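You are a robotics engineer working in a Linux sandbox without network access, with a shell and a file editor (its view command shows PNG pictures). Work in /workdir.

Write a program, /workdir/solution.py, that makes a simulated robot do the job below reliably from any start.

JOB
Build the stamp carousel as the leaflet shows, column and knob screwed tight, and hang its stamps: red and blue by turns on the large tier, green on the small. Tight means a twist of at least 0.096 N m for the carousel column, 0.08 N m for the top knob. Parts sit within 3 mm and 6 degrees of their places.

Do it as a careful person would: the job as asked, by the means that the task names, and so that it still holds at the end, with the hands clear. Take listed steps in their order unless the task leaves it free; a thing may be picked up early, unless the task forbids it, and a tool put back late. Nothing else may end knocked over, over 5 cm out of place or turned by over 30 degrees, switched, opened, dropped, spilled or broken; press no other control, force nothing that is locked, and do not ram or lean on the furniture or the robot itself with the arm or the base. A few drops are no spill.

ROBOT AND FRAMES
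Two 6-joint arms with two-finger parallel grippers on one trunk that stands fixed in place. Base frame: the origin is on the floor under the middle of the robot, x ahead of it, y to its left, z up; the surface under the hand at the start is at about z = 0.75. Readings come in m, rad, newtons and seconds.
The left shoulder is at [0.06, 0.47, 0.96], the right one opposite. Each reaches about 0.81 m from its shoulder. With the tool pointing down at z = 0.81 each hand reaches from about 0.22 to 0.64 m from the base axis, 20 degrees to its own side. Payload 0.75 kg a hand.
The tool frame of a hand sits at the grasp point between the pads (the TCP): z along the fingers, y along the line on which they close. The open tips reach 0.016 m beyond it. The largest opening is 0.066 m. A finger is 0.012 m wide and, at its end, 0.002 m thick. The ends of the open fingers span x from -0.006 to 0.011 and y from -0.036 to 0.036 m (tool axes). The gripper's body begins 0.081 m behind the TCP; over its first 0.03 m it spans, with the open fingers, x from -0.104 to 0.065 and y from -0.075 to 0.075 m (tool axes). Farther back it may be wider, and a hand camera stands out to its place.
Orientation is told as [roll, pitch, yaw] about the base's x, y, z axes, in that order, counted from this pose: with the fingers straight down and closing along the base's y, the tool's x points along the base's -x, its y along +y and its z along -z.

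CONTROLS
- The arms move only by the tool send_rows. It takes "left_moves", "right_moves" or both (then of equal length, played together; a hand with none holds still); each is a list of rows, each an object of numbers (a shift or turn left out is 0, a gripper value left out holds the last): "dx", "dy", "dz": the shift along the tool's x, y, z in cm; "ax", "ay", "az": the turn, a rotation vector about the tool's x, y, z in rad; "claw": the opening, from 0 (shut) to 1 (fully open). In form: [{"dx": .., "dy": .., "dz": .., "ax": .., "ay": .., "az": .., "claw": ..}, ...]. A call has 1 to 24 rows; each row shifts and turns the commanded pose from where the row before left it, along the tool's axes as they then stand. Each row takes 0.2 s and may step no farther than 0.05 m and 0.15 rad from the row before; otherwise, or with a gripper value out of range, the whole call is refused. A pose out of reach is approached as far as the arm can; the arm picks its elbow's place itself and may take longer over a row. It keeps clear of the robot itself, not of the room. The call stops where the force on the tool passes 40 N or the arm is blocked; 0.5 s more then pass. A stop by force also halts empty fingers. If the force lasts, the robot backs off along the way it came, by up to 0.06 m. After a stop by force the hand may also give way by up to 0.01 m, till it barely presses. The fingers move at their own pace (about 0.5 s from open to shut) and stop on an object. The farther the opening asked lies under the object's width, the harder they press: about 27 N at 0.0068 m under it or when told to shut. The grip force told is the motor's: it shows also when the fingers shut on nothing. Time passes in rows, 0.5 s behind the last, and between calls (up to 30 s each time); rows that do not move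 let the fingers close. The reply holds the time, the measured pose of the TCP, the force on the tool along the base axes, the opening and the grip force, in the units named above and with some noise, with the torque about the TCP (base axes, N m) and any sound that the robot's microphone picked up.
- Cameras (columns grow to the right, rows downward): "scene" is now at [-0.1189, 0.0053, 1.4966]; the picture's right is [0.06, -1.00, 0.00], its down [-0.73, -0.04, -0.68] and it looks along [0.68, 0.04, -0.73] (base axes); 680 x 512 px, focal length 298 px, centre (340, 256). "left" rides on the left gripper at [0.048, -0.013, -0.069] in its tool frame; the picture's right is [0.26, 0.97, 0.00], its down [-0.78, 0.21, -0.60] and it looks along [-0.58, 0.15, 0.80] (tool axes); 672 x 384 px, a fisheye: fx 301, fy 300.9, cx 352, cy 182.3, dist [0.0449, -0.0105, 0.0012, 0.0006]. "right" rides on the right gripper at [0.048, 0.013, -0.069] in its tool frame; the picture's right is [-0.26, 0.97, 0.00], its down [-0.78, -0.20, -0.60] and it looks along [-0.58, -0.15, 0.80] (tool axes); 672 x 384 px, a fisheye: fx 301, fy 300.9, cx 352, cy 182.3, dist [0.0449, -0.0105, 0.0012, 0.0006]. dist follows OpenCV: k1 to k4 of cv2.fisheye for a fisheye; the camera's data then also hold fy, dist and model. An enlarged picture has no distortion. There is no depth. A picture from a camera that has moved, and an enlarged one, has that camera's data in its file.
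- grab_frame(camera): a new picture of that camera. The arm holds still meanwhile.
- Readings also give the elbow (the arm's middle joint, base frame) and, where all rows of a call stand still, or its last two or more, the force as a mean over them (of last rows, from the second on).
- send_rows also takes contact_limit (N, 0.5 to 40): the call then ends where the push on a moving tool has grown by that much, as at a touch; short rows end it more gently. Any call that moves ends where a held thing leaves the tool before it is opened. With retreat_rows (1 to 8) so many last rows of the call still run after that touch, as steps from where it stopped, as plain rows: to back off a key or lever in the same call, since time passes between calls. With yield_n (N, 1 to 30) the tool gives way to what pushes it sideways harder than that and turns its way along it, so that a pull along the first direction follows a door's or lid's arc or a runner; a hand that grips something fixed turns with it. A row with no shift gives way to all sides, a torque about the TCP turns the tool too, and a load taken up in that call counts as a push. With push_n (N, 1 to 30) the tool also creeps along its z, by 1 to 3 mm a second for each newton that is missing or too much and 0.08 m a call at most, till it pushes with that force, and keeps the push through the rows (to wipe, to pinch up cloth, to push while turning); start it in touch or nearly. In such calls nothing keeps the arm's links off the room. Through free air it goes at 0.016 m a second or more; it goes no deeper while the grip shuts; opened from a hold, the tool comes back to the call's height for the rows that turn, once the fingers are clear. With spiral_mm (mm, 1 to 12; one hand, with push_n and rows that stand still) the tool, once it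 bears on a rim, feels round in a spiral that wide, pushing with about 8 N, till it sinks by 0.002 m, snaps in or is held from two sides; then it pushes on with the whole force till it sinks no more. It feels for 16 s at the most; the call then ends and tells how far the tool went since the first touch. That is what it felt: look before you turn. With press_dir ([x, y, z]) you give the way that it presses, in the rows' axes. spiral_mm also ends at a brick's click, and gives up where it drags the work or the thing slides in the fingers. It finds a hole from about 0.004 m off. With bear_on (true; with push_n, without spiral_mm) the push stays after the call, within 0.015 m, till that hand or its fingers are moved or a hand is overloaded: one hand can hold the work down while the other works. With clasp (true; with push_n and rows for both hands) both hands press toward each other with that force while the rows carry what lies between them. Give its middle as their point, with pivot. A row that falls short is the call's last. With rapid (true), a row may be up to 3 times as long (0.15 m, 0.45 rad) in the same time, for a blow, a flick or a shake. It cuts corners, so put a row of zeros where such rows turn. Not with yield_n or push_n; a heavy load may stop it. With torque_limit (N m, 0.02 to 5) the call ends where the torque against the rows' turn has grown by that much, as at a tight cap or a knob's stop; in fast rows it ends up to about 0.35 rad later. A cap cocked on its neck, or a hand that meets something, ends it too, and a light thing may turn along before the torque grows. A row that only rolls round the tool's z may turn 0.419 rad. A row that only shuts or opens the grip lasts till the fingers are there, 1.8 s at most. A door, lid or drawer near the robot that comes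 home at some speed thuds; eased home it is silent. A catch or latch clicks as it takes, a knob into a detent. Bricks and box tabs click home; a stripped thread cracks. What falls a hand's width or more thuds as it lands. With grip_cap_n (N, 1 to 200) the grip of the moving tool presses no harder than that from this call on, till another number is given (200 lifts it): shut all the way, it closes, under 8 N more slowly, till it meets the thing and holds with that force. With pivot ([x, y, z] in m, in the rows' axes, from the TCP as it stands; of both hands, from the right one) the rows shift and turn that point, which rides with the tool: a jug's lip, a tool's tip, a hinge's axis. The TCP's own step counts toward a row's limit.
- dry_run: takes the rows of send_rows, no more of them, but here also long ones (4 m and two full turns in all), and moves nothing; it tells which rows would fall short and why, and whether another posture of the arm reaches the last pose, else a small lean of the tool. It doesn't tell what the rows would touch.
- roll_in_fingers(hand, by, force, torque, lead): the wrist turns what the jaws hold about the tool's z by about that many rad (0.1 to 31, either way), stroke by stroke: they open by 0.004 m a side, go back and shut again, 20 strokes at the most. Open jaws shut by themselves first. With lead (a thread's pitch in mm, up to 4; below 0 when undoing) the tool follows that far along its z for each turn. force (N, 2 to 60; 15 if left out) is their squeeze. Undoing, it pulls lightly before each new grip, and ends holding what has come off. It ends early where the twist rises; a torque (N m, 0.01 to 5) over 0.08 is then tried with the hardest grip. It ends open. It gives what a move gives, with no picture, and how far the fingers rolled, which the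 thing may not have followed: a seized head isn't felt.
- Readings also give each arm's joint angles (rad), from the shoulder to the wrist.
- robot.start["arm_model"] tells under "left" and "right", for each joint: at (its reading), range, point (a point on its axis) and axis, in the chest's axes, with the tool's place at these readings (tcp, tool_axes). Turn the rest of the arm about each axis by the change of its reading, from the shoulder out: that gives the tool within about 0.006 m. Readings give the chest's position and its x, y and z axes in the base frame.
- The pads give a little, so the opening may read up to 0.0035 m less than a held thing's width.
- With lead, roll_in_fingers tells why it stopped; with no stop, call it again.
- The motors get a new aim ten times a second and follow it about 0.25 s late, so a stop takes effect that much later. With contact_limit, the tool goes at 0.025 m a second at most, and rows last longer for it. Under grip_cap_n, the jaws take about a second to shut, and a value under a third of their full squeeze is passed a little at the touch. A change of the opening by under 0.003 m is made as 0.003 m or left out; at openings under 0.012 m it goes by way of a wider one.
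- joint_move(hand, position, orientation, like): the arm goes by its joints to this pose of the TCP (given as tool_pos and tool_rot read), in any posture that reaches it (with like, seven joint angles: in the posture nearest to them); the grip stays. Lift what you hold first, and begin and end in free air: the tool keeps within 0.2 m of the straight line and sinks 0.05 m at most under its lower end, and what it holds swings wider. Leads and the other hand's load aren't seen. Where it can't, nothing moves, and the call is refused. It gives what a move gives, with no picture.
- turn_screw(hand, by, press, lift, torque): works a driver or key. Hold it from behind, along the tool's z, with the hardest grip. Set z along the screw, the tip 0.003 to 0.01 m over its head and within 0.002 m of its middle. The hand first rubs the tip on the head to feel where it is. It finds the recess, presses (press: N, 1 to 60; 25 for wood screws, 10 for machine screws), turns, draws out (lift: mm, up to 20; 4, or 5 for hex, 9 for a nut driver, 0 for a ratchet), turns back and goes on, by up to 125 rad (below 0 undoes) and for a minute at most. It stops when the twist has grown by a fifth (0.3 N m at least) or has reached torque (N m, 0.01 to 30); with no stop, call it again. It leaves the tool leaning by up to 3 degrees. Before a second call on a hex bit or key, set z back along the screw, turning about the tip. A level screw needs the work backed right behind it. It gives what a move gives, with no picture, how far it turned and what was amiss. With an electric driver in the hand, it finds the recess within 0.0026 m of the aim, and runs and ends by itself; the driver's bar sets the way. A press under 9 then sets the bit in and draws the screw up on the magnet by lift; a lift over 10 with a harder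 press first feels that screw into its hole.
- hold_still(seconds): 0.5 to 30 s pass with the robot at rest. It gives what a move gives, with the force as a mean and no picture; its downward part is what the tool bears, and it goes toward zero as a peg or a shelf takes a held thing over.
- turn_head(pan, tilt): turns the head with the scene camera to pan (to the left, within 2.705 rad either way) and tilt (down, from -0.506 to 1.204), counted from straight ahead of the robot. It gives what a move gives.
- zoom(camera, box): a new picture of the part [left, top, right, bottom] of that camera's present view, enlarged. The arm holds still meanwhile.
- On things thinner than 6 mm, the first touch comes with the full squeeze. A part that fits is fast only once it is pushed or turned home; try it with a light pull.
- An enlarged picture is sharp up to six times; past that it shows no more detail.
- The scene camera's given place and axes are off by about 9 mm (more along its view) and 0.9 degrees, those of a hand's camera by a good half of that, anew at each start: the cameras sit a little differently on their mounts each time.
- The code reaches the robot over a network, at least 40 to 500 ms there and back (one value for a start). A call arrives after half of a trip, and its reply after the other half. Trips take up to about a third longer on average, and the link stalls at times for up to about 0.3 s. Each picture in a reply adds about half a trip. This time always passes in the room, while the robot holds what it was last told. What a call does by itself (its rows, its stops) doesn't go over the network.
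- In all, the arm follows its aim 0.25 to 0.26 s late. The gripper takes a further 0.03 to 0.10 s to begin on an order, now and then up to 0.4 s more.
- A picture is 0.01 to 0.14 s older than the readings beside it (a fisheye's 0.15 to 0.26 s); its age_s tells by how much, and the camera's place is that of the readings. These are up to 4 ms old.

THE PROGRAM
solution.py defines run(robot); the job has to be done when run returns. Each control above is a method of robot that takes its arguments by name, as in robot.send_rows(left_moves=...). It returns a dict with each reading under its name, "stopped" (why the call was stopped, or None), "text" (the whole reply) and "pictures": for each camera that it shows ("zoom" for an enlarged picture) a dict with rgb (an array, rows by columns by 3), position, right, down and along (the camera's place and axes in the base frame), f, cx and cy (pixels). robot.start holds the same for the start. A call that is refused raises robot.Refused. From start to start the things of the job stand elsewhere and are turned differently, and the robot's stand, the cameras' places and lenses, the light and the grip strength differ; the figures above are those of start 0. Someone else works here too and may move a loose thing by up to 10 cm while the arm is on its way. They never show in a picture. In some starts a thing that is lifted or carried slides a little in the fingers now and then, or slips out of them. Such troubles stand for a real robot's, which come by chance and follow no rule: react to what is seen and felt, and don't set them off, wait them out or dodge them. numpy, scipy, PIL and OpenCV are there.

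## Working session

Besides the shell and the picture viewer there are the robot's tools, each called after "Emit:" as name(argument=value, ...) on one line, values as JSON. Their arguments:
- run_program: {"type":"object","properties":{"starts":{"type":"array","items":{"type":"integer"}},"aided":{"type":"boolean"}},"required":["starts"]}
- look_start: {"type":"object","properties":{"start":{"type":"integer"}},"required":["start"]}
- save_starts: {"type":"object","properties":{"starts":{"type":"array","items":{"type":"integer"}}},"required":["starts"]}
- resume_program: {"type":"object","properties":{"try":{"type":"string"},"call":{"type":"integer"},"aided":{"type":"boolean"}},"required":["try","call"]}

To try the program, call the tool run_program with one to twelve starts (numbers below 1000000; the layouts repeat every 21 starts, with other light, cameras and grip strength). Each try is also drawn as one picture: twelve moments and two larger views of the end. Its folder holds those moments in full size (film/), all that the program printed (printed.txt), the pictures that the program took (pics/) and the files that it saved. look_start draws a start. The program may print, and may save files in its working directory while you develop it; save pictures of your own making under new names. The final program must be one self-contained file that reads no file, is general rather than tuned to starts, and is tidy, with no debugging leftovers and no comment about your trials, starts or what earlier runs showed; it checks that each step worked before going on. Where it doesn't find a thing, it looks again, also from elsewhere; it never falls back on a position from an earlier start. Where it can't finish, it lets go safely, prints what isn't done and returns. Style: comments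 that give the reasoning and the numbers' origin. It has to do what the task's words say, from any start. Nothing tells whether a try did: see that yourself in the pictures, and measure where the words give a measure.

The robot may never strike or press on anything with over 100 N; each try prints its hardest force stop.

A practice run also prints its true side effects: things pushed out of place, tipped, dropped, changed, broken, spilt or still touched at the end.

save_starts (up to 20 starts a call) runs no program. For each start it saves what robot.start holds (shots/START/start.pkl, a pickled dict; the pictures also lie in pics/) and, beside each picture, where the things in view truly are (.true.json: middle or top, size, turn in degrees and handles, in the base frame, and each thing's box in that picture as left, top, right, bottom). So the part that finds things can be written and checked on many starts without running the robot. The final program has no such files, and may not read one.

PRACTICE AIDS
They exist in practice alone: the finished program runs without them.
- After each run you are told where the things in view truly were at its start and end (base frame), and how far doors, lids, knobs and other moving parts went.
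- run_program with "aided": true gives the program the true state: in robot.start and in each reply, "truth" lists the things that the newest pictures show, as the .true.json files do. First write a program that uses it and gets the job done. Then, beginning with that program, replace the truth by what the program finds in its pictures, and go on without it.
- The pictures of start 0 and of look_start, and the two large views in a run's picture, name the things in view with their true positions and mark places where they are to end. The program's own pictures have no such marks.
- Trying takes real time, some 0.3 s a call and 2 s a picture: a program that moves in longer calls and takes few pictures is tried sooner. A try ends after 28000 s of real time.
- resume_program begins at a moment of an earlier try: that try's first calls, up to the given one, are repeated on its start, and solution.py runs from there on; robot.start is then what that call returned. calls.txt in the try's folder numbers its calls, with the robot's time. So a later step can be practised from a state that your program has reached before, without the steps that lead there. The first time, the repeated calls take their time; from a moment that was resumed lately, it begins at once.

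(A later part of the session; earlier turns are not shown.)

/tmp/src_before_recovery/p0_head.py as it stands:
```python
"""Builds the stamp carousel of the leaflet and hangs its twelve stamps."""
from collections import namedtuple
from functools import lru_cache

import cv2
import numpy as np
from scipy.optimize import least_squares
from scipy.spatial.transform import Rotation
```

```bash
cd /workdir && cat dev/r.py && cat src/z_dev.py && ls runs/019_start9
```

```text
"""r.py RUN [first last]: summary of a run's log + montage of shown fits in /tmp/a.png"""
exec(open('/workdir/dev/lib.py').read())
L=load(sys.argv[1]); c0=int(sys.argv[2]) if len(sys.argv)>2 else 0; c1=int(sys.argv[3]) if len(sys.argv)>3 else 10**6
np.set_printoptions(precision=1,suppress=True,linewidth=220)
idx=[]
for l in L['log']:
    if not c0<=l['call']<=c1: continue
    if l['tag']=='sink' and l['radius']<.002 and l['miss'][2]>-.003 and 'V' not in os.environ: continue
    t=l['tag']; h=f"c{l['call']} t{l['t']:.0f}"
    if t=='fit' and l['what'] not in('board','fingers'): idx.append(l['n'])
    if t in('resting','held'):
        k=KINDS[l['name'].replace(' SLID','')]; g=k.grip*EZ
        print(h,t,l['name'],f"{l['score']:.2f} {l['seen']:.2f}",'grip',apply(l['now'],g)*1e3,'d',(apply(l['now'],g)-apply(l['was'],g))*1e3,'rot',np.degrees(twist_between(l['was'],l['now'])[3:]))
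    elif t=='stack': print(h,t,f"{l['score']:.2f} {l['seen']:.2f}",l['now'][:3,3]*1e3)
    elif t=='gripped': print(h,t,l['name'],f"gap {l['gap']*1e3:.1f}",'miss',l['miss']*1e3)
    elif t=='where': print(h,l['what'],l['p'],'tilt',np.degrees(l['axis'][:2]),'f',np.array(l['f']),'tq',l['tq'],f"gap {l['gap']*1e3:.1f}",l['stopped'] or '',' | '.join(x for x in l['text'].split('\n') if not x.startswith(('t:','left_','right_','chest','head pan','left joints','right joints'))))
    elif t=='sink': print(h,f"sink {l['drop']*1e3:.0f} r{l['radius']*1e3:.1f}",l['miss']*1e3)
    elif t=='plan': print(h,'plan',l['name'],l['arm'],f"{l['cost']:.1f}",'' if l['hold'] is None else f"lean {np.degrees(np.arctan2(-l['hold'][0,2],-l['hold'][2,2])):.0f}")
    elif t=='state': print(h,'STATE',l['label'])
    elif t=='crash': print(h,l['text'][-90:].strip())
    elif t=='say': print(h,l['text'])
idx=idx[-24:]
if idx: shown(L,idx,cols=min(4,len(idx)) if len(idx)<=12 else 6,scale=1 if len(idx)<=12 else 0.75)


# ---- development hooks (left out of the final program)
import pickle, time, traceback, os
LOG = []; COUNT = dict(call=0, pic=0, t=0.0, show=0); T0 = time.time()
def note(tag, **kw):
    LOG.append(dict(tag=tag, call=COUNT['call'], pic=COUNT['pic'], t=COUNT['t'], real=time.time() - T0, **pickle.loads(pickle.dumps(kw))))
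def show(tag, view, shape, fit, size=360):
    P, uv, _ = view.trace(shape, fit.pose, 3); uv = uv[view.sees(P)]
    note('fit', what=tag, pose=fit.pose, score=fit.score, seen=fit.seen, camera=view.camera, n=COUNT['show'])
    if not len(uv): uv = np.array([[0, 0], view.size])
    c = (uv.min(0) + uv.max(0)) / 2; s = size / ((uv.max(0) - uv.min(0)).max() * 1.25 + 20)
    M = np.array([[s, 0, size / 2 - s * c[0]], [0, s, size / 2 - s * c[1]]])
    im = cv2.warpAffine((255 * (view.rgb[:, :, ::-1] / 255.) ** 0.7).astype(np.uint8), M, (size, size), flags=cv2.INTER_CUBIC)
    for p in uv @ M[:, :2].T + M[:, 2]: cv2.circle(im, (int(round(p[0])), int(round(p[1]))), 1, (255, 0, 255), -1)
    cv2.putText(im, f"{COUNT['show']} c{COUNT['call']} {tag} {fit.score:.2f} {fit.seen:.2f}", (3, 14), 0, 0.45, (0, 255, 255))
    SHOWN.append(cv2.imencode('.jpg', im, [1, 85])[1]); COUNT['show'] += 1
SHOWN = []
class Logged:
    def __init__(s, robot): s._r = robot; s.start = robot.start; s.Refused = robot.Refused
    def __getattr__(s, name):
        def call(**kw):
            r = getattr(s._r, name)(**kw); COUNT['call'] += 1; COUNT['pic'] += len(r.get('pictures') or {}); COUNT['t'] = r.get('t', COUNT['t'])
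            note('call', name=name, kw=kw, reply={k: (v if k != 'pictures' else {c: {a: b for a, b in p.items() if a != 'rgb'} for c, p in v.items()}) for k, v in r.items()})
            return r
        return call
def logged(main):
    def run(robot):
        proxy = Logged(robot)
        try: main(proxy)
        except Exception: tb = traceback.format_exc(); note('crash', text=tb); print(tb.strip().split('\n')[-1], [x.split(', in ')[1] for x in tb.split('\n') if ', in ' in x][2:])
        finally:
            start = {k: (v if k != 'pictures' else {c: {a: b for a, b in p.items() if a != 'rgb'} for c, p in v.items()}) for k, v in proxy.start.items()}
            pickle.dump(dict(log=LOG, shown=SHOWN, start=start), open('log.pkl', 'wb'))
    return run
def checkpoint(b, label):
    pack = lambda p: dict(name=p.kind.name, pose=p.pose, score=p.score, slack=p.slack, stamps={k: pack(s) for k, s in p.stamps.items()})
    note('state', label=label, state=dict(base=b.base, stand=b.stand, loose=[pack(p) for p in b.loose], stack=[pack(p) for p in b.stack], busy=b.busy and b.busy.name,
         arms=[dict(aim=a.aim, errors=a.model.errors, sightings=a.model.sightings, tips=a.model.tips_seen, reply={k: v for k, v in a.reply.items() if k != 'pictures'}) for a in b.arms]))
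def restore(robot, blob, cls):
    import base64, zlib
    d = pickle.loads(zlib.decompress(base64.b64decode(blob))) if isinstance(blob, str) else blob
    start, s = d['start'], d['state']
    for c, p in start['pictures'].items(): p['rgb'] = np.zeros((512, 680, 3) if c == 'scene' else (384, 672, 3), np.uint8)
    robot.start = start
    b = cls(robot); b.base, b.stand = s['base'], s['stand']
    def unpack(x):
        p = Part(KINDS[x['name']], x['pose'], x['score']); p.slack = x['slack']; p.stamps = {k: unpack(y) for k, y in x['stamps'].items()}; return p
    if 'fitted' in s:
        old = lambda ps, x, slack: dict(name=x[0], pose=x[1], score=x[2], slack=slack and x[0] in ('column', 'knob'), stamps={k: old(ps, ps[i], False) for k, i in x[4].items()})
        s['loose'], s['stack'] = [old(s['loose'], x, True) for x in s['loose']], [old(s['fitted'], x, False) for x in s['fitted'][:7]]
    b.loose, b.stack = [unpack(x) for x in s['loose']], [unpack(x) for x in s['stack']]
    for a, x in zip(b.arms, s['arms']):
        a.aim, a.model.errors, a.model.sightings, a.model.tips_seen, a.model.base = x['aim'], x['errors'], x['sightings'], x['tips'], b.base
        a.take(x['reply']); a.calibrated = True
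        if len(a.model.errors) < 23: a.model.errors = np.r_[a.model.errors, 0, 0, 0]; a.model.fit()
        if a.name == s['busy']: b.busy = a
    return b
STATE, STOP = None, 99
def where(arm, part, tag):
    P = arm.tool @ part.hold; r = arm.reply
    note('where', what=tag, p=P[:3, 3] * 1000, axis=P[:3, 2], f=r[arm.name + '_force'], tq=r[arm.name + '_ft_torque'], gap=arm.gap, q=arm.q, text=r['text'], stopped=r['stopped'])
def peek(b, z0=0.0, z1=0.2, r=0.05):
    v = b.scene(box_points((-r, -r, z0), (r, r, z1), 1)); im = v.rgb[:, :, ::-1].copy()
    cv2.putText(im, f"{COUNT['show']} c{COUNT['call']}", (3, 14), 0, 0.45, (0, 255, 255))
    SHOWN.append(cv2.imencode('.jpg', cv2.resize(im, (478, 360), interpolation=cv2.INTER_AREA)[:, 59:419], [1, 85])[1]); note('fit', what='peek', score=0, seen=0, n=COUNT['show']); COUNT['show'] += 1
calls.txt
film
film.png
log.pkl
pics
printed.txt
solution.py
```

```bash
cd /workdir && cat src/p0_head.py src/p1_geometry.py src/p2_shapes.py
```

```text
"""Builds the stamp carousel of the leaflet and hangs its twelve stamps."""
from collections import namedtuple
from contextlib import suppress
from functools import lru_cache

import cv2
import numpy as np
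from scipy.optimize import least_squares
from scipy.spatial.transform import Rotation
# --------------------------------------------------------------------------------------
# Geometry. A pose is a 4 x 4 matrix. The world frame is the board's: origin on its top in
# the middle of the mat, x away from the robot, z up. Lengths are in metres.
# --------------------------------------------------------------------------------------
MM = 0.001
EX, EY, EZ = np.eye(3)
TOOL_DOWN = np.diag([-1.0, 1.0, -1.0])      # the tool's axes at roll = pitch = yaw = 0


def norm(v):
    return np.linalg.norm(v, axis=-1)


def unit(v):
    return v / (norm(v)[..., None] + 1e-12)


def wrap(angle, period=2 * np.pi):
    return (angle + period / 2) % period - period / 2


def turn(rotvec):
    return Rotation.from_rotvec(rotvec).as_matrix()


def rotvec(R):
    return Rotation.from_matrix(R).as_rotvec()


def pose(R=None, t=(0, 0, 0)):
    R = np.eye(3) if R is None else R
    T = np.zeros(np.broadcast_shapes(R.shape[:-2], np.shape(t)[:-1]) + (4, 4))
    T[..., :3, :3], T[..., :3, 3], T[..., 3, 3] = R, t, 1
    return T


def inv(T):
    return np.linalg.inv(T)


def apply(T, points):
    """Points in another frame; a stack of poses gives a stack of them."""
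    shift = T[:3, 3] if T.ndim == 2 else T[..., None, :3, 3]
    return points @ np.swapaxes(T[..., :3, :3], -1, -2) + shift


def shifted(T, by):
    return pose(T[..., :3, :3], T[..., :3, 3] + by)


def moved(T, twist, pivot=None):
    """T turned by twist[3:] about a point (its own origin by default), shifted by twist[:3]."""
    pivot = T[:3, 3] if pivot is None else pivot
    R = turn(twist[3:])
    return pose(R @ T[:3, :3], R @ (T[:3, 3] - pivot) + pivot + twist[:3])


def twist_between(A, B):
    return np.r_[B[:3, 3] - A[:3, 3], rotvec(B[:3, :3] @ A[:3, :3].T)]


def blend(A, B, share):
    return moved(A, share * twist_between(A, B))


def heading(angle):
    return np.array([np.cos(angle), np.sin(angle), 0.0])


def bearing(v):
    return np.arctan2(v[1], v[0])


def tool_axes(yaw, lean):
    """Fingers down, then leant so that they point toward yaw. They close level, and with
    lean > 0 the hand camera is on the underside."""
    return turn(yaw * EZ) @ turn(-lean * EY) @ TOOL_DOWN


def swing(a, b):
    """The shortest rotation vector that takes the unit vector a to b."""
    axis = np.cross(a, b)
    return unit(axis) * np.arctan2(norm(axis), a @ b)


def spread(shifts=(), turns=()):
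    """The freedoms of a fit: one column for each, as long as its standard deviation."""
    columns = [np.r_[s, 0, 0, 0] for s in shifts] + [np.r_[0, 0, 0, t] for t in turns]
    return np.array(columns, float).T


def line(a, b, step):
    """Points on a straight edge and their directions, as rows of six numbers."""
    a, b = np.array(a, float), np.array(b, float)
    n = max(1, int(round(norm(b - a) / step)))
    share = (np.arange(n) + 0.5)[:, None] / n
    return np.hstack([a + share * (b - a), np.tile(unit(b - a), (n, 1))])


def circle(radius, z, step):
    n = max(8, int(2 * np.pi * radius / step))
    a = (np.arange(n) + 0.5) * 2 * np.pi / n
    c, s = np.cos(a), np.sin(a)
    return np.stack([radius * c, radius * s, 0 * a + z, -s, c, 0 * a], axis=1)


def carry(T, edges):
    """Rows of points and directions in another frame."""
    return np.hstack([apply(T, edges[:, :3]), edges[:, 3:6] @ T[:3, :3].T])


def box_distance(points, box):
    """From each point to a box given by two corners; below zero inside."""
    beyond = np.maximum(box[0] - points, points - box[1])
    return norm(np.maximum(beyond, 0)) + np.minimum(beyond.max(-1), 0)


def box_points(low, high, step):
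    """Points on the faces of a box."""
    ticks = [np.linspace(a, b, int(np.ceil((b - a) / step)) + 1) for a, b in zip(low, high)]
    points = np.stack(np.meshgrid(*ticks), axis=-1).reshape(-1, 3)
    return points[((points == low) | (points == high)).any(1)]


class Rods:
    """A solid as a union of cylinders, for what it hides and for keeping clear of it."""

    def __init__(self, rows):
        rows = np.array(rows, float).reshape(-1, 7)         # one end, the other end, radius
        self.rows = rows
        self.start, self.radius = rows[:, :3], rows[:, 6]
        self.length = norm(rows[:, 3:6] - self.start)
        self.axis = unit(rows[:, 3:6] - self.start)

    @staticmethod
    def join(solids):
        return Rods(np.vstack([np.zeros((0, 7))] + [s.rows for s in solids]))

    def at(self, T):
        return Rods(np.c_[apply(T, self.start), apply(T, self.rows[:, 3:6]), self.radius])

    def near(self, points, within):
        """Those cylinders that may come that close to the box round these points."""
        points = points.reshape(-1, 3)
        middles = self.start + self.axis * self.length[:, None] / 2
        gaps = box_distance(middles, (np.nanmin(points, 0), np.nanmax(points, 0)))
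        return Rods(self.rows[gaps < self.length / 2 + self.radius + within])

    def corners(self, sides=8):
        """For each cylinder the corners of a prism in it."""
        across = unit(np.cross(self.axis, [0.36, 0.48, 0.8]))[:, None]
        angles = np.arange(sides)[:, None] * 2 * np.pi / sides
        ring = np.cos(angles) * across + np.sin(angles) * np.cross(self.axis[:, None], across)
        ring = ring * self.radius[:, None, None]
        return np.hstack([self.start[:, None] + ring, self.rows[:, None, 3:6] + ring])

    def spines(self, count):
        """For each cylinder so many points along its axis."""
        return np.linspace(self.start, self.rows[:, 3:6], count, axis=1)

    def _split(self, points):
        offset = points[..., None, :] - self.start
        along = (offset * self.axis).sum(-1)
        return along, offset - along[..., None] * self.axis

    def distance(self, points):
        """From each point to the nearest cylinder; below zero inside."""
        if not len(self.rows):
            return np.ones(points.shape[:-1])
        along = points @ self.axis.T - (self.start * self.axis).sum(1)
        square = ((points ** 2).sum(-1)[..., None] - 2 * points @ self.start.T
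                  + (self.start ** 2).sum(1))
        side = np.sqrt(np.maximum(square - along ** 2, 0)) - self.radius
        end = np.abs(along - self.length / 2) - self.length / 2
        outside = np.hypot(np.maximum(side, 0), np.maximum(end, 0))
        return (outside + np.minimum(np.maximum(side, end), 0)).min(-1)

    def hides(self, points, eye, margin):
        """Whether the line from each point to the eye meets a cylinder grown by margin."""
        z, across = self._split(points)
        eye_z, eye_across = self._split(eye)
        dz, step = eye_z - z + 1e-12, eye_across - across
        a, b = (-margin - z) / dz, (self.length + margin - z) / dz
        first, last = np.maximum(np.minimum(a, b), 0), np.minimum(np.maximum(a, b), 1)
        nearest = np.clip(-(across * step).sum(-1) / ((step ** 2).sum(-1) + 1e-12), first, last)
        miss = norm(across + nearest[..., None] * step)
        return ((first < last) & (miss < self.radius + margin)).any(-1)


# --------------------------------------------------------------------------------------
# Shapes. Each tells the edges that an eye in its frame sees, as points with directions.
# All sizes are in mm and were measured in enlarged pictures of the kit and the hands.
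# --------------------------------------------------------------------------------------
class Lathe:
    """A turned piece, from its profile of (radius, height), foot first."""

    def __init__(self, profile, bore=0.0, smooth=()):
        self.profile = np.array(profile, float) * MM
        self.bore = bore * MM                   # the radius of a hole that goes through
        self.smooth = smooth                    # corners that show only as an outline
        slabs = np.array([(0, 0, z0, 0, 0, z1, min(r0, r1), max(r0, r1)) for (r0, z0), (r1, z1)
                          in zip(self.profile, self.profile[1:]) if z1 > z0])
        self.core = Rods(slabs[:, :7])
        self.solid = Rods(np.delete(slabs, 6, axis=1))

    def outline(self, eye, step):
        foot, top = self.profile[[0, -1], 1]
        corners = np.vstack([[0, foot], self.profile, [0, top]])
        normals = unit(np.diff(corners, axis=0)[:, ::-1] * [1, -1])
        out, side = np.hypot(eye[0], eye[1]) + 1e-9, bearing(eye)
        edges = []
        for i, (r, z) in enumerate(self.profile):
            rim = circle(r, z, step)
            ahead = rim[:, :2] @ eye[:2] / r - r
            lower, upper = (n[0] * ahead + n[1] * (eye[2] - z) > 0 for n in normals[i:i + 2])
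            edges.append(rim[lower ^ upper if i in self.smooth else lower | upper])
        for (r0, z0), (r1, z1), (nr, nz) in zip(self.profile, self.profile[1:], normals[1:]):
            cos = (r0 + nz * (z0 - eye[2]) / nr) / out if nr > 0.05 else 2
            if abs(cos) < 1 and np.hypot(r1 - r0, z1 - z0) > step / 2:
                for way in (heading(side + np.arccos(cos)), heading(side - np.arccos(cos))):
                    edges.append(line(r0 * way + z0 * EZ, r1 * way + z1 * EZ, step))
        if self.bore and not foot < eye[2] < top:
            edges.append(circle(self.bore, top if eye[2] > top else foot, step))
        return np.vstack(edges)


class Prism:
    """A polygon, counter-clockwise, drawn up from z = 0."""

    def __init__(self, polygon, height, core, solid):
        self.corners = np.c_[polygon, np.zeros(len(polygon))] * MM
        self.height = height * MM
        self.core, self.solid = Rods(np.array(core) * MM), Rods(np.array(solid) * MM)
        self.sides = np.roll(self.corners, -1, axis=0) - self.corners
        self.run = np.r_[0, np.cumsum(norm(self.sides))]

    def outline(self, eye, step):
        along = np.arange(step / 2, self.run[-1], step)
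        side = np.searchsorted(self.run, along) - 1
        ways = unit(self.sides)
        foot = np.c_[self.corners[side] + (along - self.run[side])[:, None] * ways[side], ways[side]]
        # A side face counts as seen when it is wide enough to tell its two edges apart.
        facing = (unit(eye - self.corners) * np.cross(ways, EZ)).sum(1)
        shows = facing * self.height > step / 4
        edges = [foot[shows[side] | (eye[2] < 0)],
                 (foot + np.r_[self.height * EZ, 0, 0, 0])[shows[side] | (eye[2] > 0)]]
        if self.height > 5 * MM:
            edges += [line(corner, corner + self.height * EZ, step)
                      for corner in self.corners[shows | np.roll(shows, 1)]]
        return np.vstack(edges)


class Lines:
    """Straight edges that always show."""
    core = solid = Rods([])

    def __init__(self, ends):
        self.ends = np.array(ends, float) * MM

    def outline(self, eye, step):
        return np.vstack([line(a, b, step) for a, b in self.ends])


class Placed:
    """A shape at a pose, as a piece of a larger one."""

    def __init__(self, shape, T):
        self.shape, self.pose = shape, T
        self.core, self.solid = shape.core.at(T), shape.solid.at(T)

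    def outline(self, eye, step):
        return carry(self.pose, self.shape.outline(apply(inv(self.pose), eye), step))


class Shape:
    """Pieces that hide one another. It looks the same after a turn by period about its z."""

    def __init__(self, *pieces, period=0.0):
        self.pieces, self.period = pieces, period
        self.core = Rods.join([piece.core for piece in pieces])
        self.solid = Rods.join([piece.solid for piece in pieces])
        ends = np.vstack([np.zeros((1, 3)), self.solid.start, self.solid.rows[:, 3:6]])
        self.height = ends[:, 2].max()
        self.radius = max([0, *(norm(self.solid.rows[:, 3:5]) + self.solid.radius)])

    @property
    def corners(self):
        """Points on its rims and edges."""
        return np.vstack([self.outline(eye, 2 * MM)[:, :3] for eye in (EX, -EX)])

    def outline(self, eye, step):
        edges = np.vstack([piece.outline(eye, step) for piece in self.pieces])
        return edges[~self.core.hides(edges[:, :3], eye, -0.1 * MM)]


def tier_shape(forks, seat, disc, height):
    """A hub on a plate with forks; a stamp hangs in each at the radius seat."""
    side = [(np.sqrt(disc ** 2 - 36) - seat, 6), (-15, 6), (-9, 10.5), (17, 10.5), (17, 7.7),
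            (12.2, 5.5), (-2.3, 5.5), (-5, 2.3)]
    fork = [(seat + x, -y, 0) for x, y in side] + [(seat + x, y, 0) for x, y in side[::-1]]
    fork.append(disc * heading(np.pi / forks))
    bars = [(disc, 0, 1.5, seat - 5, 0, 1.5, 6), (seat - 15, -8, 2, seat + 17, -8, 2, 2.7),
            (seat - 15, 8, 2, seat + 17, 8, 2, 2.7)]
    turns = [pose(turn(EZ * 2 * np.pi * k / forks)) for k in range(forks)]
    middle = [(0, 0, 0, 0, 0, 3, disc)]
    plate = Prism(np.vstack([apply(T, np.array(fork))[:, :2] for T in turns]), 3,
                  core=[(0, 0, 0, 0, 0, 3, disc - 1)],
                  solid=np.vstack([middle] + [Rods(bars).at(T).rows for T in turns]))
    hub = Lathe([(12, 3), (12, height - 1), (11, height)], bore=4.3, smooth=(1,))
    return Shape(plate, hub, period=2 * np.pi / forks)


def board_shape():
    """The board with the rail along its back, the mat, and the carousel's base on the mat."""
    front, rail, back, half = -125, 147.8, 156, 345
    ends = [[(x, -half, z), (x, half, z)]
            for x, z in ((front, 0), (rail, 0), (rail, 14.5), (back, 14.5))]
    ends += [[(front, y, 0), (rail, y, 0)] for y in (-half, half)]
    mat = [(75, 75, 1), (-75, 75, 1), (-75, -75, 1), (75, -75, 1)]
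    return Shape(Lines(ends + list(zip(mat, mat[1:] + mat[:1]))),
                 Lathe([(62, 4.4), (61.3, 9.9), (46, 15.9)]))


def finger_shape(gap):
    """The edges of both fingers that the hand camera sees against the room (tool frame)."""
    edges = np.array([[(7.3, -0.2, 16), (13.2, 3.2, -15)], [(-2.5, -0.3, 16), (-20.6, 4.9, -35)],
                      [(7.4, 1.4, 16), (12.7, 14.3, -12)], [(7.3, -0.2, 16), (-2.5, -0.3, 16)]])
    edges[..., 1] += gap / MM / 2
    return Shape(Lines(np.vstack([edges, edges * [1, -1, 1]])))


BOARD = board_shape()
BASE = Shape(Lathe([(62, 4.4), (61.3, 9.9), (46, 15.9), (17.7, 20), (14.6, 26.6), (3.9, 27),
                    (3.9, 33), (2.9, 35)], smooth=(3, 6)))
HEXAGON = Prism([12.7 * heading(k * np.pi / 3)[:2] for k in range(6)], 31,
                core=[(0, 0, 0, 0, 0, 31, 11)], solid=[(0, 0, -1, 0, 0, 32, 12.7)])
COLUMN = Shape(Placed(HEXAGON, pose(t=MM * EZ)),
               Lathe([(4, 33), (4, 140.3), (2.9, 140.8), (2.9, 147.3), (1.8, 149)], smooth=(2, 3)),
               period=np.pi / 3)
BUSH = Shape(Lathe([(9.7, 0), (9.7, 10)], bore=4.25))
SLEEVE = Shape(Lathe([(8, 0), (8, 50)], bore=4.3))
KNOB = Shape(Lathe([(3, 0), (8.1, 0), (8.1, 5.5), (14.8, 9.3), (14.8, 17.7), (13, 22)], smooth=(4,)))
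STAMP = Shape(Lathe([(12.6, 1.4), (12.6, 13.3), (7.1, 13.3), (7.1, 14.5), (4.2, 19.4), (4.2, 47.9),
                     (10.6, 47.9), (10.6, 59.2), (9.9, 61.2), (6.8, 65.1), (2, 65.5)],
                    smooth=(3, 4, 7, 8, 9, 10)))
LARGE_TIER = tier_shape(forks=8, seat=70, disc=33, height=19)
SMALL_TIER = tier_shape(forks=4, seat=44, disc=21, height=17)

# A finger's cross-sections from its tip back: z, least and most x, and inner and outer y
# counted from the gap's edge.
FINGER = np.array([(16, -3, 8, 0, 2), (-20, -16, 15, 3.5, 18), (-45, -25, 28, 4, 28),
                   (-81, -35, 28, 6, 28)]) * MM


def finger_corners(gap, sections=FINGER):
    """The corners of the two fingers in the tool frame: finger, section, corner, xyz."""
    z, x0, x1, y0, y1 = sections.T
    corners = np.array([(x0, y0, z), (x1, y0, z), (x1, y1, z), (x0, y1, z)]).transpose(2, 0, 1)
    corners = corners + gap / 2 * EY
    return np.array([corners, corners * [1, -1, 1]])


class Fingers:
    """The fingers of a hand at a pose, for what they hide from its camera."""
    LEVELS = np.r_[16.5:-30:-1, -30:-66:-3] * MM

    def __init__(self, tool, gap):
        self.inward, self.gap = inv(tool), gap
        self.sections = [np.interp(-self.LEVELS, -FINGER[:, 0], column) for column in FINGER.T[1:]]

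    def hides(self, points, eye, margin):
        points, eye = apply(self.inward, points), apply(self.inward, eye)
        share = (self.LEVELS - eye[2]) / (points[:, 2:] - eye[2] + 1e-12)
        x, y = (eye[k] + share * (points[:, k, None] - eye[k]) for k in (0, 1))
        y = np.abs(y) - self.gap / 2
        x0, x1, y0, y1 = self.sections
        return ((share > 0) & (share < 1) & (x > x0 - margin) & (x < x1 + margin)
                & (y > y0 - margin) & (y < y1 + margin)).any(1)
```

```bash
cd /workdir && cat src/p3_kinematics.py src/p4_vision.py src/p5_parts.py
```

```text
# --------------------------------------------------------------------------------------
# An arm's kinematics. Its six angles are counted here as: waist about the vertical, upper
# arm from the vertical, elbow bend, forearm roll, wrist pitch, hand roll.
# --------------------------------------------------------------------------------------
def about(axis, angle):
    """Rotations about y (1) or z (2) for an array of angles."""
    R = np.zeros(np.shape(angle) + (3, 3))
    i, j = (axis + 1) % 3, (axis + 2) % 3
    R[..., axis, axis] = 1
    R[..., i, i] = R[..., j, j] = np.cos(angle)
    R[..., j, i], R[..., i, j] = np.sin(angle), -np.sin(angle)
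    return R


class Chain:
    """Lengths and limits come from the robot's own model; poses are in the base frame."""

    def __init__(self, model, chest):
        joints = [i for i, axis in enumerate(model["axis"]) if any(axis)]
        points = np.array(model["point"])[joints] + chest
        tool = pose(np.array(model["tool_axes"]).T, np.array(model["tcp"]) + chest)
        self.shoulder = points[1]
        self.lengths = norm(np.diff([points[1], points[2], points[4], tool[:3, 3]], axis=0))
        now = self.angles(tool)
        sense = np.sign((self.links(now)[2] * np.array(model["axis"])[joints]).sum(1))
        travel = np.array(model["range"])[joints] - np.array(model["at"])[joints, None]
        self.limits = np.sort(now[:, None] + sense[:, None] * travel).T

    def links(self, q):
        """The tool's axes, the places of elbow, wrist and TCP, and the joints' axes."""
        q = np.moveaxis(q, -1, 0)
        waist = about(2, q[0])
        upper = waist @ about(1, q[1])
        fore = upper @ about(1, q[2]) @ about(2, q[3])
        hand = fore @ about(1, q[4]) @ about(2, q[5])
        ways = np.stack([upper[..., 2], fore[..., 2], hand[..., 2]], axis=-2)
        axes = np.stack([waist[..., 2], waist[..., 1], waist[..., 1],
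                         fore[..., 2], fore[..., 1], hand[..., 2]], axis=-2)
        return hand, self.shoulder + np.cumsum(ways * self.lengths[:, None], axis=-2), axes

    def tool(self, q):
        hand, points, _ = self.links(q)
        return pose(hand, points[..., 2, :])

    def angles(self, T):
        """Elbow up and wrist pitched forward; not a number where the wrist is out of reach."""
        upper, fore, hand = self.lengths
        x, y, z = np.moveaxis(T[..., :3, 3] - hand * T[..., :3, 2] - self.shoulder, -1, 0)
        cos = (x * x + y * y + z * z - upper ** 2 - fore ** 2) / (2 * upper * fore)
        bend = np.arccos(np.where(np.abs(cos) < 1, cos, np.nan))
        waist = np.arctan2(y, x)
        tip = (np.arctan2(np.hypot(x, y), z)
               - np.arctan2(fore * np.sin(bend), upper + fore * np.cos(bend)))
        W = np.swapaxes(about(2, waist) @ about(1, tip + bend), -1, -2) @ T[..., :3, :3]
        return np.stack([waist, tip, bend, np.arctan2(W[..., 1, 2], W[..., 0, 2]),
                         np.arccos(np.clip(W[..., 2, 2], -1, 1)),
                         np.arctan2(W[..., 2, 1], -W[..., 2, 0])], axis=-1)


class ArmModel:
    """Where hand and camera truly are in the world for given readings.

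    The readings are off mainly because each joint's zero is. That, the place of the shoulder,
    the camera's seat on the hand, the give of shoulder and elbow under the arm's weight and the
    fingers' offset from the hand's axis are fitted to pictures of the board and the fingers."""

    # What each is expected to be off by, from the robot's data: 2 to 6 degrees at the hand,
    # 9 mm and 0.9 degrees for the scene camera that placed the board, half that for this one.
    EXPECTED = np.r_[[0.035] * 6, [0.012] * 3, [0.016] * 3, [0.006] * 3, [0.008] * 3, [0.015] * 2,
                     [0.001] * 3]
    TIPS = np.array([2.5, 0, 16]) * MM

    def __init__(self, chain, base, mount):
        self.chain, self.base, self.told_mount = chain, base, mount
        self.errors = np.zeros(len(self.EXPECTED))
        self.sightings, self.tips_seen = [], []

    def _offsets(self, q, errors):
        forearm = self.chain.lengths[1] * np.sin(q[..., 1] + q[..., 2])
        whole = forearm + self.chain.lengths[0] * np.sin(q[..., 1])
        give = np.zeros_like(q)
        give[..., 1], give[..., 2] = whole * errors[18], forearm * errors[19]
        return errors[:6] + give

    def _stand(self, errors):
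        return self.base @ moved(np.eye(4), errors[6:12], self.chain.shoulder)

    def mount(self, errors=None):
        return moved(self.told_mount, (self.errors if errors is None else errors)[12:18])

    def tool(self, q, errors=None):
        errors = self.errors if errors is None else errors
        hand = self.chain.tool(q + self._offsets(q, errors))
        return self._stand(errors) @ hand @ pose(t=errors[20:])

    def camera(self, q, errors=None):
        return self.tool(q, errors) @ self.mount(errors)

    def joints(self, q):
        """The places of elbow, wrist and TCP."""
        points = self.chain.links(q + self._offsets(q, self.errors))[1]
        return apply(self._stand(self.errors), points)

    def angles(self, T):
        """The readings at which the tool truly is at T."""
        true = self.chain.angles(inv(self._stand(self.errors)) @ T @ pose(t=-self.errors[20:]))
        return true - self._offsets(true - self.errors[:6], self.errors)

    def ease(self, q):
        """How far these readings are from a joint's end, a straight elbow or a straight wrist
        (rad); below zero, the arm can't be steered there."""
        low, high = self.chain.limits
        low = np.maximum(low + 0.08, [-np.pi, -np.pi, 0.2, -2.0, 0.3, -np.pi])
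        high = np.minimum(high - 0.06, [np.pi, np.pi, np.pi, 2.0, np.pi, np.pi])
        return np.nan_to_num(np.minimum(q - low, high - q).min(-1), nan=-1)

    def _misses(self, scaled):
        errors = scaled * self.EXPECTED
        misses = [weight @ twist_between(self.camera(q, errors), seen)
                  for q, seen, weight in self.sightings]
        tips = apply(inv(self.mount(errors)), self.TIPS) - np.median(self.tips_seen, axis=0)
        return np.concatenate(misses + [tips / (0.1 * MM), scaled])

    def fit(self):
        """Refits the errors, and tells by how many deviations each sighting is missed."""
        scaled = self.errors / self.EXPECTED
        for scale in (20, 3):
            scaled = least_squares(self._misses, scaled, loss="soft_l1", f_scale=scale).x
        self.errors = scaled * self.EXPECTED
        return norm(self._misses(scaled)[:6 * len(self.sightings)].reshape(-1, 6)) / np.sqrt(6)


# --------------------------------------------------------------------------------------
# Vision. Nothing is told by brightness alone, for the light varies: a shape's outline is
# laid on the picture's edges, first by trying many poses, then by least squares.
# --------------------------------------------------------------------------------------
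OPPONENT = np.array([[0.33, 0.34, 0.33], [1, -1, 0], [0.5, 0.5, -1]], np.float32)
FAINT = 0.025           # an edge's step in log brightness per pixel that counts half
# A fit's score is the share of the outline in sight that meets edges; weakest is that share among
# the pieces that run one way, for the way in which it is least.
Fit = namedtuple("Fit", "pose score weakest seen information")
# Where a part is, the score is 0.6 to 0.95; where it isn't, under 0.4. The best that a search of
# the whole table finds by chance has an evidence of up to 0.66.
SEEN, SURE = 0.48, 0.69


def told_camera(picture):
    """The camera's pose as the robot tells it, in the base frame."""
    axes = np.array([picture["right"], picture["down"], picture["along"]]).T
    return pose(Rotation.from_matrix(axes).as_matrix(), picture["position"])


class View:
    """A picture and the pose of its camera (x right, y down, z along)."""

    def __init__(self, picture, camera):
        self.camera, self.rgb = camera, np.asarray(picture["rgb"])
        self.focal = np.array([picture["f"], picture.get("fy", picture["f"])])
        self.centre = np.array([picture["cx"], picture["cy"]]) - 0.5
        self.bend = picture["dist"] if picture.get("model") == "fisheye" else None
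        self.size = np.array(self.rgb.shape[1::-1])
        self.covered = np.zeros(self.rgb.shape[:2], np.uint8)
        self.fingers = self.screens = Rods([])  # known things that hide what is behind them
        self._tones, self._grain = {}, {}

    @property
    def eye(self):
        return self.camera[:3, 3]

    def pixels(self, points):
        local = (points - self.eye) @ self.camera[:3, :3]
        if self.bend is None:
            scale = 1 / np.maximum(local[..., 2], 1e-3)
        else:
            out = np.hypot(local[..., 0], local[..., 1]) + 1e-12
            angle = np.arctan2(out, local[..., 2])
            scale = angle * np.polyval([*self.bend[::-1], 1], angle ** 2) / out
        return local[..., :2] * scale[..., None] * self.focal + self.centre

    def pixel_size(self, point):
        return norm(point - self.eye) / self.focal[0]

    def _cells(self, pixels):
        cells = np.clip(pixels + 0.5, 0, self.size - 1).astype(int)
        return cells[..., 1], cells[..., 0]

    def frames(self, pixels):
        """Whether these pixels lie in the picture and not on something that covers it."""
        inside = ((pixels > 3) & (pixels < self.size - 4)).all(-1)
        return inside & (self.covered[self._cells(pixels)] == 0)

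    def hidden(self, points):
        return (self.fingers.hides(points, self.eye, 0.4 * MM)
                | self.screens.hides(points, self.eye, 0.4 * MM))

    def sees(self, points):
        return self.frames(self.pixels(points)) & ~self.hidden(points)

    def colour(self, points):
        """Red against green and yellow against blue where these points appear."""
        return self.tones(2)[self._cells(self.pixels(points))][..., 1:]

    def cover(self, bodies, margin):
        """Leaves out what convex bodies, each given by its corners, fill in the picture."""
        mask = np.zeros_like(self.covered)
        for corners in np.clip(self.pixels(bodies), -20000, 20000).round().astype(np.int32):
            cv2.fillConvexPoly(mask, cv2.convexHull(corners), 1)
        self.covered |= cv2.dilate(mask, np.ones((2 * margin + 1,) * 2))

    def discount(self, shape, T):
        """Leaves out the edges of a known thing, so that they can't pass for another's."""
        mask = np.zeros_like(self.covered)
        mask[self._cells(self.trace(shape, T, 1)[1])] = 1
        self.covered |= cv2.dilate(mask, np.ones((5, 5)))

    def tones(self, scale):
        """Log brightness, red against green and yellow against blue, blurred to a scale."""
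        if scale not in self._tones:
            sharp = np.log(self.rgb.astype(np.float32) + 40) @ OPPONENT.T
            self._tones[scale] = cv2.GaussianBlur(sharp, (0, 0), 0.9 * scale)
        return self._tones[scale]

    def support(self, pixels, normals, scale):
        """From 0 to 1: how clearly an edge with that normal passes through each pixel."""
        if scale not in self._grain:
            gx, gy = (cv2.Sobel(self.tones(scale), -1, *way) * scale / 8 for way in ((1, 0), (0, 1)))
            xx, yy, xy = (gx * gx).sum(2), (gy * gy).sum(2), (gx * gy).sum(2)
            total = xx + yy + FAINT ** 2
            self._grain[scale] = (xx - yy) / total, 2 * xy / total
        cells = self._cells(pixels)
        straight, slant = (part[cells] for part in self._grain[scale])
        nx, ny = normals.T
        return np.maximum(straight * (nx * nx - ny * ny) + slant * 2 * nx * ny, 0)

    def edges(self, pixels, normals, scale, reach):
        """All edges within reach along each normal: their offsets and their weights."""
        offsets = np.arange(-reach - 1, reach + 1.01, 0.5) * scale
        profile = 0
        for aside in np.array([-1.5, 0, 1.5]) * scale:
            grid = (pixels + aside * normals[:, ::-1] * [1, -1])[:, None]
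            grid = (grid + offsets[:, None] * normals[:, None]).astype(np.float32)
            profile = profile + cv2.remap(self.tones(scale), grid, None, cv2.INTER_CUBIC,
                                          borderMode=cv2.BORDER_REPLICATE) / 3
        slope = norm(profile[:, 2:] - profile[:, :-2])
        before, here, after = slope[:, :-2], slope[:, 1:-1], slope[:, 2:]
        peak = np.where((here > before) & (here >= after), here, 0)
        between = 0.25 * scale * (before - after) / np.minimum(before - 2 * here + after, -1e-9)
        return offsets[2:-2] + between * (peak > 0), peak ** 2 / (peak ** 2 + FAINT ** 2)

    def trace(self, shape, T, spacing):
        """The outline of a shape at T: its points, their pixels and its normals there."""
        step = spacing * self.pixel_size(apply(T, shape.height / 2 * EZ))
        edges = carry(T, shape.outline(apply(inv(T), self.eye), step))
        pixels = self.pixels(edges[:, :3])
        ways = unit(self.pixels(edges[:, :3] + 1e-5 * edges[:, 3:]) - pixels)
        return edges[:, :3], pixels, ways[:, ::-1] * [1, -1]


def scan(shape, T, view, twists, grain, pivot=None, evenly=False):
    """The edge support of a shape at each of many twists away from T, which are about grain
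    apart. The outline is worked out once, so the twists have to be moderate. Evenly, short ends
    count as much as long sides."""
    scale = 2 ** int(np.clip(np.round(np.log2(0.6 * grain / view.pixel_size(T[:3, 3]))), 0, 3))
    points, _, normals = view.trace(shape, T, 3 * scale)
    chosen = np.flatnonzero(~view.hidden(points))
    chosen = chosen[::len(chosen) // 200 + 1]
    points, normals = points[chosen], normals[chosen]
    if twists[:, 3:].any():
        pivot = T[:3, 3] if pivot is None else pivot
        points = (points - pivot) @ turn(-twists[:, 3:]) + pivot
    pixels = view.pixels(points + twists[:, None, :3])
    weights = 1 / ((normals @ normals.T) ** 4).sum(1) if evenly else np.ones(len(normals))
    seen = view.frames(pixels) * weights
    # What is out of sight neither helps nor harms, as long as half is in sight.
    enough = np.maximum(seen.sum(1), weights.sum() / 2 + 1e-6)
    return (view.support(pixels, normals, scale) * seen).sum(1) / enough


def peaks(scores, places, apart, count):
    """The indices of the best scores whose places differ by more than apart."""
    scores, found = scores.copy(), []
    while len(found) < count and scores.max() > 0:
        found.append(scores.argmax())
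        scores[norm(places - places[found[-1]]) <= apart] = 0
    return found


def align(shape, T, views, freedom, slack, pivot=None):
    """Fits a shape's pose to the edges in the views, starting within slack (m) of the truth.
    Every point may take any edge near it, and the tolerance shrinks step by step, so that
    clutter and shadows drop out."""
    pivot = apply(T, shape.height / 2 * EZ) if pivot is None else pivot
    x = np.zeros(freedom.shape[1])
    for share in (1, 0.4, 0.15, 0):
        twist = freedom @ x
        now = moved(T, twist, pivot)
        slopes, offsets, weights, reaches, ways, whole = [], [], [], [], [], []
        for view in views:
            reach = max(share * slack / view.pixel_size(now[:3, 3]), 2.0)
            scale = 2 ** int(np.clip(np.ceil(np.log2(reach / 8)), 0, 3))
            points, pixels, normals = view.trace(shape, now, 3 * scale)
            seen = np.flatnonzero(view.sees(points))
            every = len(seen) // 700 + 1
            seen = seen[::every]
            whole.append(len(points) / every)
            if len(seen):
                points, pixels, normals = points[seen], pixels[seen], normals[seen]
                nudged = view.pixels(points[:, None] + 1e-5 * np.eye(3)) - pixels[:, None]
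                pull = (nudged * normals[:, None]).sum(-1) / 1e-5
                slopes.append(np.c_[pull, np.cross(points - pivot - twist[:3], pull)] @ freedom)
                offset, weight = view.edges(pixels, normals, scale, 8)
                offsets.append(offset)
                weights.append(weight * (np.abs(offset) < reach + 1))
                reaches.append(np.full(len(seen), reach))
                ways.append(normals)
        if not slopes:
            return Fit(T, 0.0, 0.0, 0.0, None)
        slopes, offsets, weights, reaches = map(np.concatenate, (slopes, offsets, weights, reaches))
        rows, change = np.arange(len(slopes)), np.zeros_like(x)
        for narrowing in np.geomspace(0.7, 0.2, 7):
            width = np.maximum(narrowing * reaches, 0.6)
            miss = offsets - (slopes @ change)[:, None]
            trust = weights / (1 + (miss / width[:, None]) ** 2) ** 2
            best = trust.argmax(1)
            # Neighbouring points err alike, so four of them count as one measurement.
            weighted = slopes.T * trust[rows, best] / (4 * width ** 2)
            information = weighted @ slopes + np.eye(len(x))
            change = np.linalg.solve(information, weighted @ offsets[rows, best] - x)
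        x = x + change
    met = (weights / (1 + (miss / 1.2) ** 4)).max(1)
    facing = np.array([np.vstack(ways) @ heading(k * np.pi / 12)[:2] for k in range(12)]) ** 4
    weakest = (facing @ met / (facing.sum(1) + 1)).min()
    return Fit(moved(T, freedom @ x, pivot), met.mean(), weakest, len(met) / max(whole), information)


def grid(*axes):
    """All twists that combine one entry of each axis; an axis is (twist, step, steps a side)."""
    twists = np.zeros((1, 6))
    for way, step, count in axes:
        ticks = np.arange(-count, count + 1)[:, None] * step * np.asarray(way)
        twists = (twists[:, None] + ticks).reshape(-1, 6)
    return twists


SHIFT_X, SHIFT_Y, SHIFT_Z, TURN_X, TURN_Y, TURN_Z = np.eye(6)


def locate(shape, T, view, freedom, pivot):
    """Fits a shape that may be anywhere within 2.5 deviations of each freedom."""
    arms = view.trace(shape, T, 6)[0] - pivot
    spans = np.array([norm(way[:3] + np.cross(way[3:], arms)).max() for way in freedom.T])
    grain = 1.5 * MM
    while np.prod(2 * (2.5 * spans // grain) + 1) > 5000:
        grain *= 1.15
    counts = (2.5 * spans // grain).astype(int)
    twists = grid(*zip(freedom.T, grain / spans, counts))
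    support = scan(shape, T, view, twists, grain, pivot)
    starts = twists[peaks(support, twists @ np.linalg.pinv(freedom).T * spans, 2 * grain, 4)]
    return max((align(shape, moved(T, twist, pivot), [view], freedom, 1.3 * grain, pivot + twist[:3])
                for twist in [np.zeros(6), *starts]), key=merit)


def merit(fit):
    """A fit's score, cut down where less than 70 % of the outline was in sight."""
    return fit.score * min(1.0, fit.seen / 0.7)


def evidence(fit):
    """How far a find in clutter is believed. Straight edges pass for the sides of a rod or a tube
    but not for its ends, so the worst met way counts half."""
    return (fit.score + fit.weakest) / 2 * min(1.0, fit.seen / 0.55)


# --------------------------------------------------------------------------------------
# The loose parts, and how to find them on the board or on the table round it.
# --------------------------------------------------------------------------------------
BOARD_BOX = np.array([(-125, -345, -12), (156, 345, 0)]) * MM
RAIL = np.array([(148, -345, 0), (156, 345, 15)]) * MM
# The squares that are searched: the board, and the table as far as a part may be moved or roll.
CELLS = np.array([(x, y, 0) for x in range(-170, 191, 60) for y in range(-530, 431, 60)
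                  if x < 150 or abs(y) > 340]) * MM


def ground(points):
    """The height of the board or table under these points."""
    low, high = BOARD_BOX
    on_board = ((points[..., :2] > low[:2]) & (points[..., :2] < high[:2])).all(-1)
    return np.where(on_board, 0.0, low[2])


class Kind:
    """A sort of part, of which the leaflet lists so many. It is gripped at the height grip, where
    it is width wide, best with the tool leaning by lean. Besides upright it can rest with its axis
    at these tilts (degrees), the first of which is on its side."""

    def __init__(self, name, count, shape, grip, width, lean=0.0, tilts=(), hue=None, twin_ends=False):
        self.name, self.count, self.shape = name, count, shape
        self.hue, self.twin_ends = hue, twin_ends
        self.grip, self.width, self.lean = grip * MM, width * MM, lean
        self.middle = shape.height / 2 * EZ
        self.rests = [np.eye(4)]
        for tilt in np.radians(tilts):
            T = pose(turn(tilt * EY)) @ pose(t=-self.middle)
            self.rests.append(shifted(T, -apply(T, shape.corners)[:, 2].min() * EZ))

    def trials(self, rest):
        """How finely to try its place, and the turns about the vertical to try it at."""
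        upright = abs(rest[2, 2]) > 0.9
        period = self.shape.period if upright else np.pi * (1 if self.twin_ends else 2)
        arm = max(self.shape.radius, 0 if upright else self.shape.height / 2)
        grain = (5 if arm > 0.05 else 2.5) * MM
        return grain, np.linspace(0, period, int(period * arm / grain / 1.6) + 1, endpoint=False)

    def painted(self, view, points):
        """Whether the view shows this kind's colour at these points, within 32 degrees of hue."""
        if self.hue is None:
            return np.ones(len(points), bool)
        colour = view.colour(points)
        return colour @ heading(self.hue)[:2] > np.maximum(0.85 * norm(colour), 0.2)

    def colours(self, view, T):
        """Whether a part at T shows its colour near its grip, but for a highlight on it."""
        spots = apply(T, self.grip * EZ) + np.vstack([np.eye(3), -np.eye(3)]) * 6 * MM
        return self.painted(view, spots).mean() > 0.3


def stamp_kind(name, hue):
    return Kind(name + " stamp", 4, STAMP, 55.5, 21.2, lean=0.6, tilts=[92.3], hue=np.radians(hue))


KINDS = {kind.name: kind for kind in (
    Kind("large tier", 1, LARGE_TIER, 12, 24),
    Kind("small tier", 1, SMALL_TIER, 11, 24),
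    Kind("column", 1, COLUMN, 75, 8, tilts=[93.8]),
    stamp_kind("red", 25), stamp_kind("blue", 245), stamp_kind("green", 165),
    Kind("knob", 1, KNOB, 15, 29.6, tilts=[90, 54.5, 180]),
    Kind("bush", 2, BUSH, 7.5, 20, tilts=[90], twin_ends=True),
    Kind("sleeve", 1, SLEEVE, 36, 16, tilts=[90], twin_ends=True))}


def clearest(views, point):
    """The view that has the point nearest its middle."""
    return min(views, key=lambda view: np.abs(view.pixels(point) / view.size - 0.5).max())


def search(kind, rests, views, cells, count):
    """Fits of a part in one of these rests in squares of 6 cm round these points, the best first.
    For each rest, so many of the likeliest places are fitted."""
    fits = []
    for rest in rests:
        grain, turns = kind.trials(rest)
        square = grid((SHIFT_X, grain, round(0.03 / grain)), (SHIFT_Y, grain, round(0.03 / grain)))
        scores, poses = [], []
        for middle in cells * np.array([1, 1, 0]):
            view = clearest(views, middle)
            square[:, 2] = ground(middle + square[:, :3])
            for angle in turns:
                T = pose(turn(angle * EZ), middle) @ rest
                shifts = square[kind.painted(view, apply(T, kind.grip * EZ) + square[:, :3])]
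                if len(shifts):
                    support = scan(kind.shape, T, view, shifts, grain, evenly=True)
                    for k in peaks(support, shifts[:, :2], 0.012, 2):
                        scores.append(support[k])
                        poses.append(shifted(T, shifts[k, :3]))
        if scores:
            places = apply(np.array(poses), kind.middle[None])[:, 0]
            freedom = 0.7 * spread([grain * EX, grain * EY], turns[1:2, None] * EZ)
            fits += [locate(kind.shape, poses[k], clearest(views, places[k]), freedom, places[k])
                     for k in peaks(np.array(scores), places, 0.008, count)]
    corners = kind.shape.corners
    return sorted((fit for fit in fits if all(box_distance(apply(fit.pose, corners), box).min() > -3.5 * MM
                                              for box in (BOARD_BOX, RAIL))), key=evidence, reverse=True)


def best_rest(kind, fit, views):
    """The fit, or a better one about the same place: one rest may pass for another."""
    middle = apply(fit.pose, kind.middle)
    others = [other for other in search(kind, kind.rests, views, middle[None], 2)
              if norm(apply(other.pose, kind.middle) - middle) < kind.shape.height / 2 + 5 * MM]
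    return max([fit, *others], key=lambda found: evidence(found) + 0.02 * (found is fit))
```

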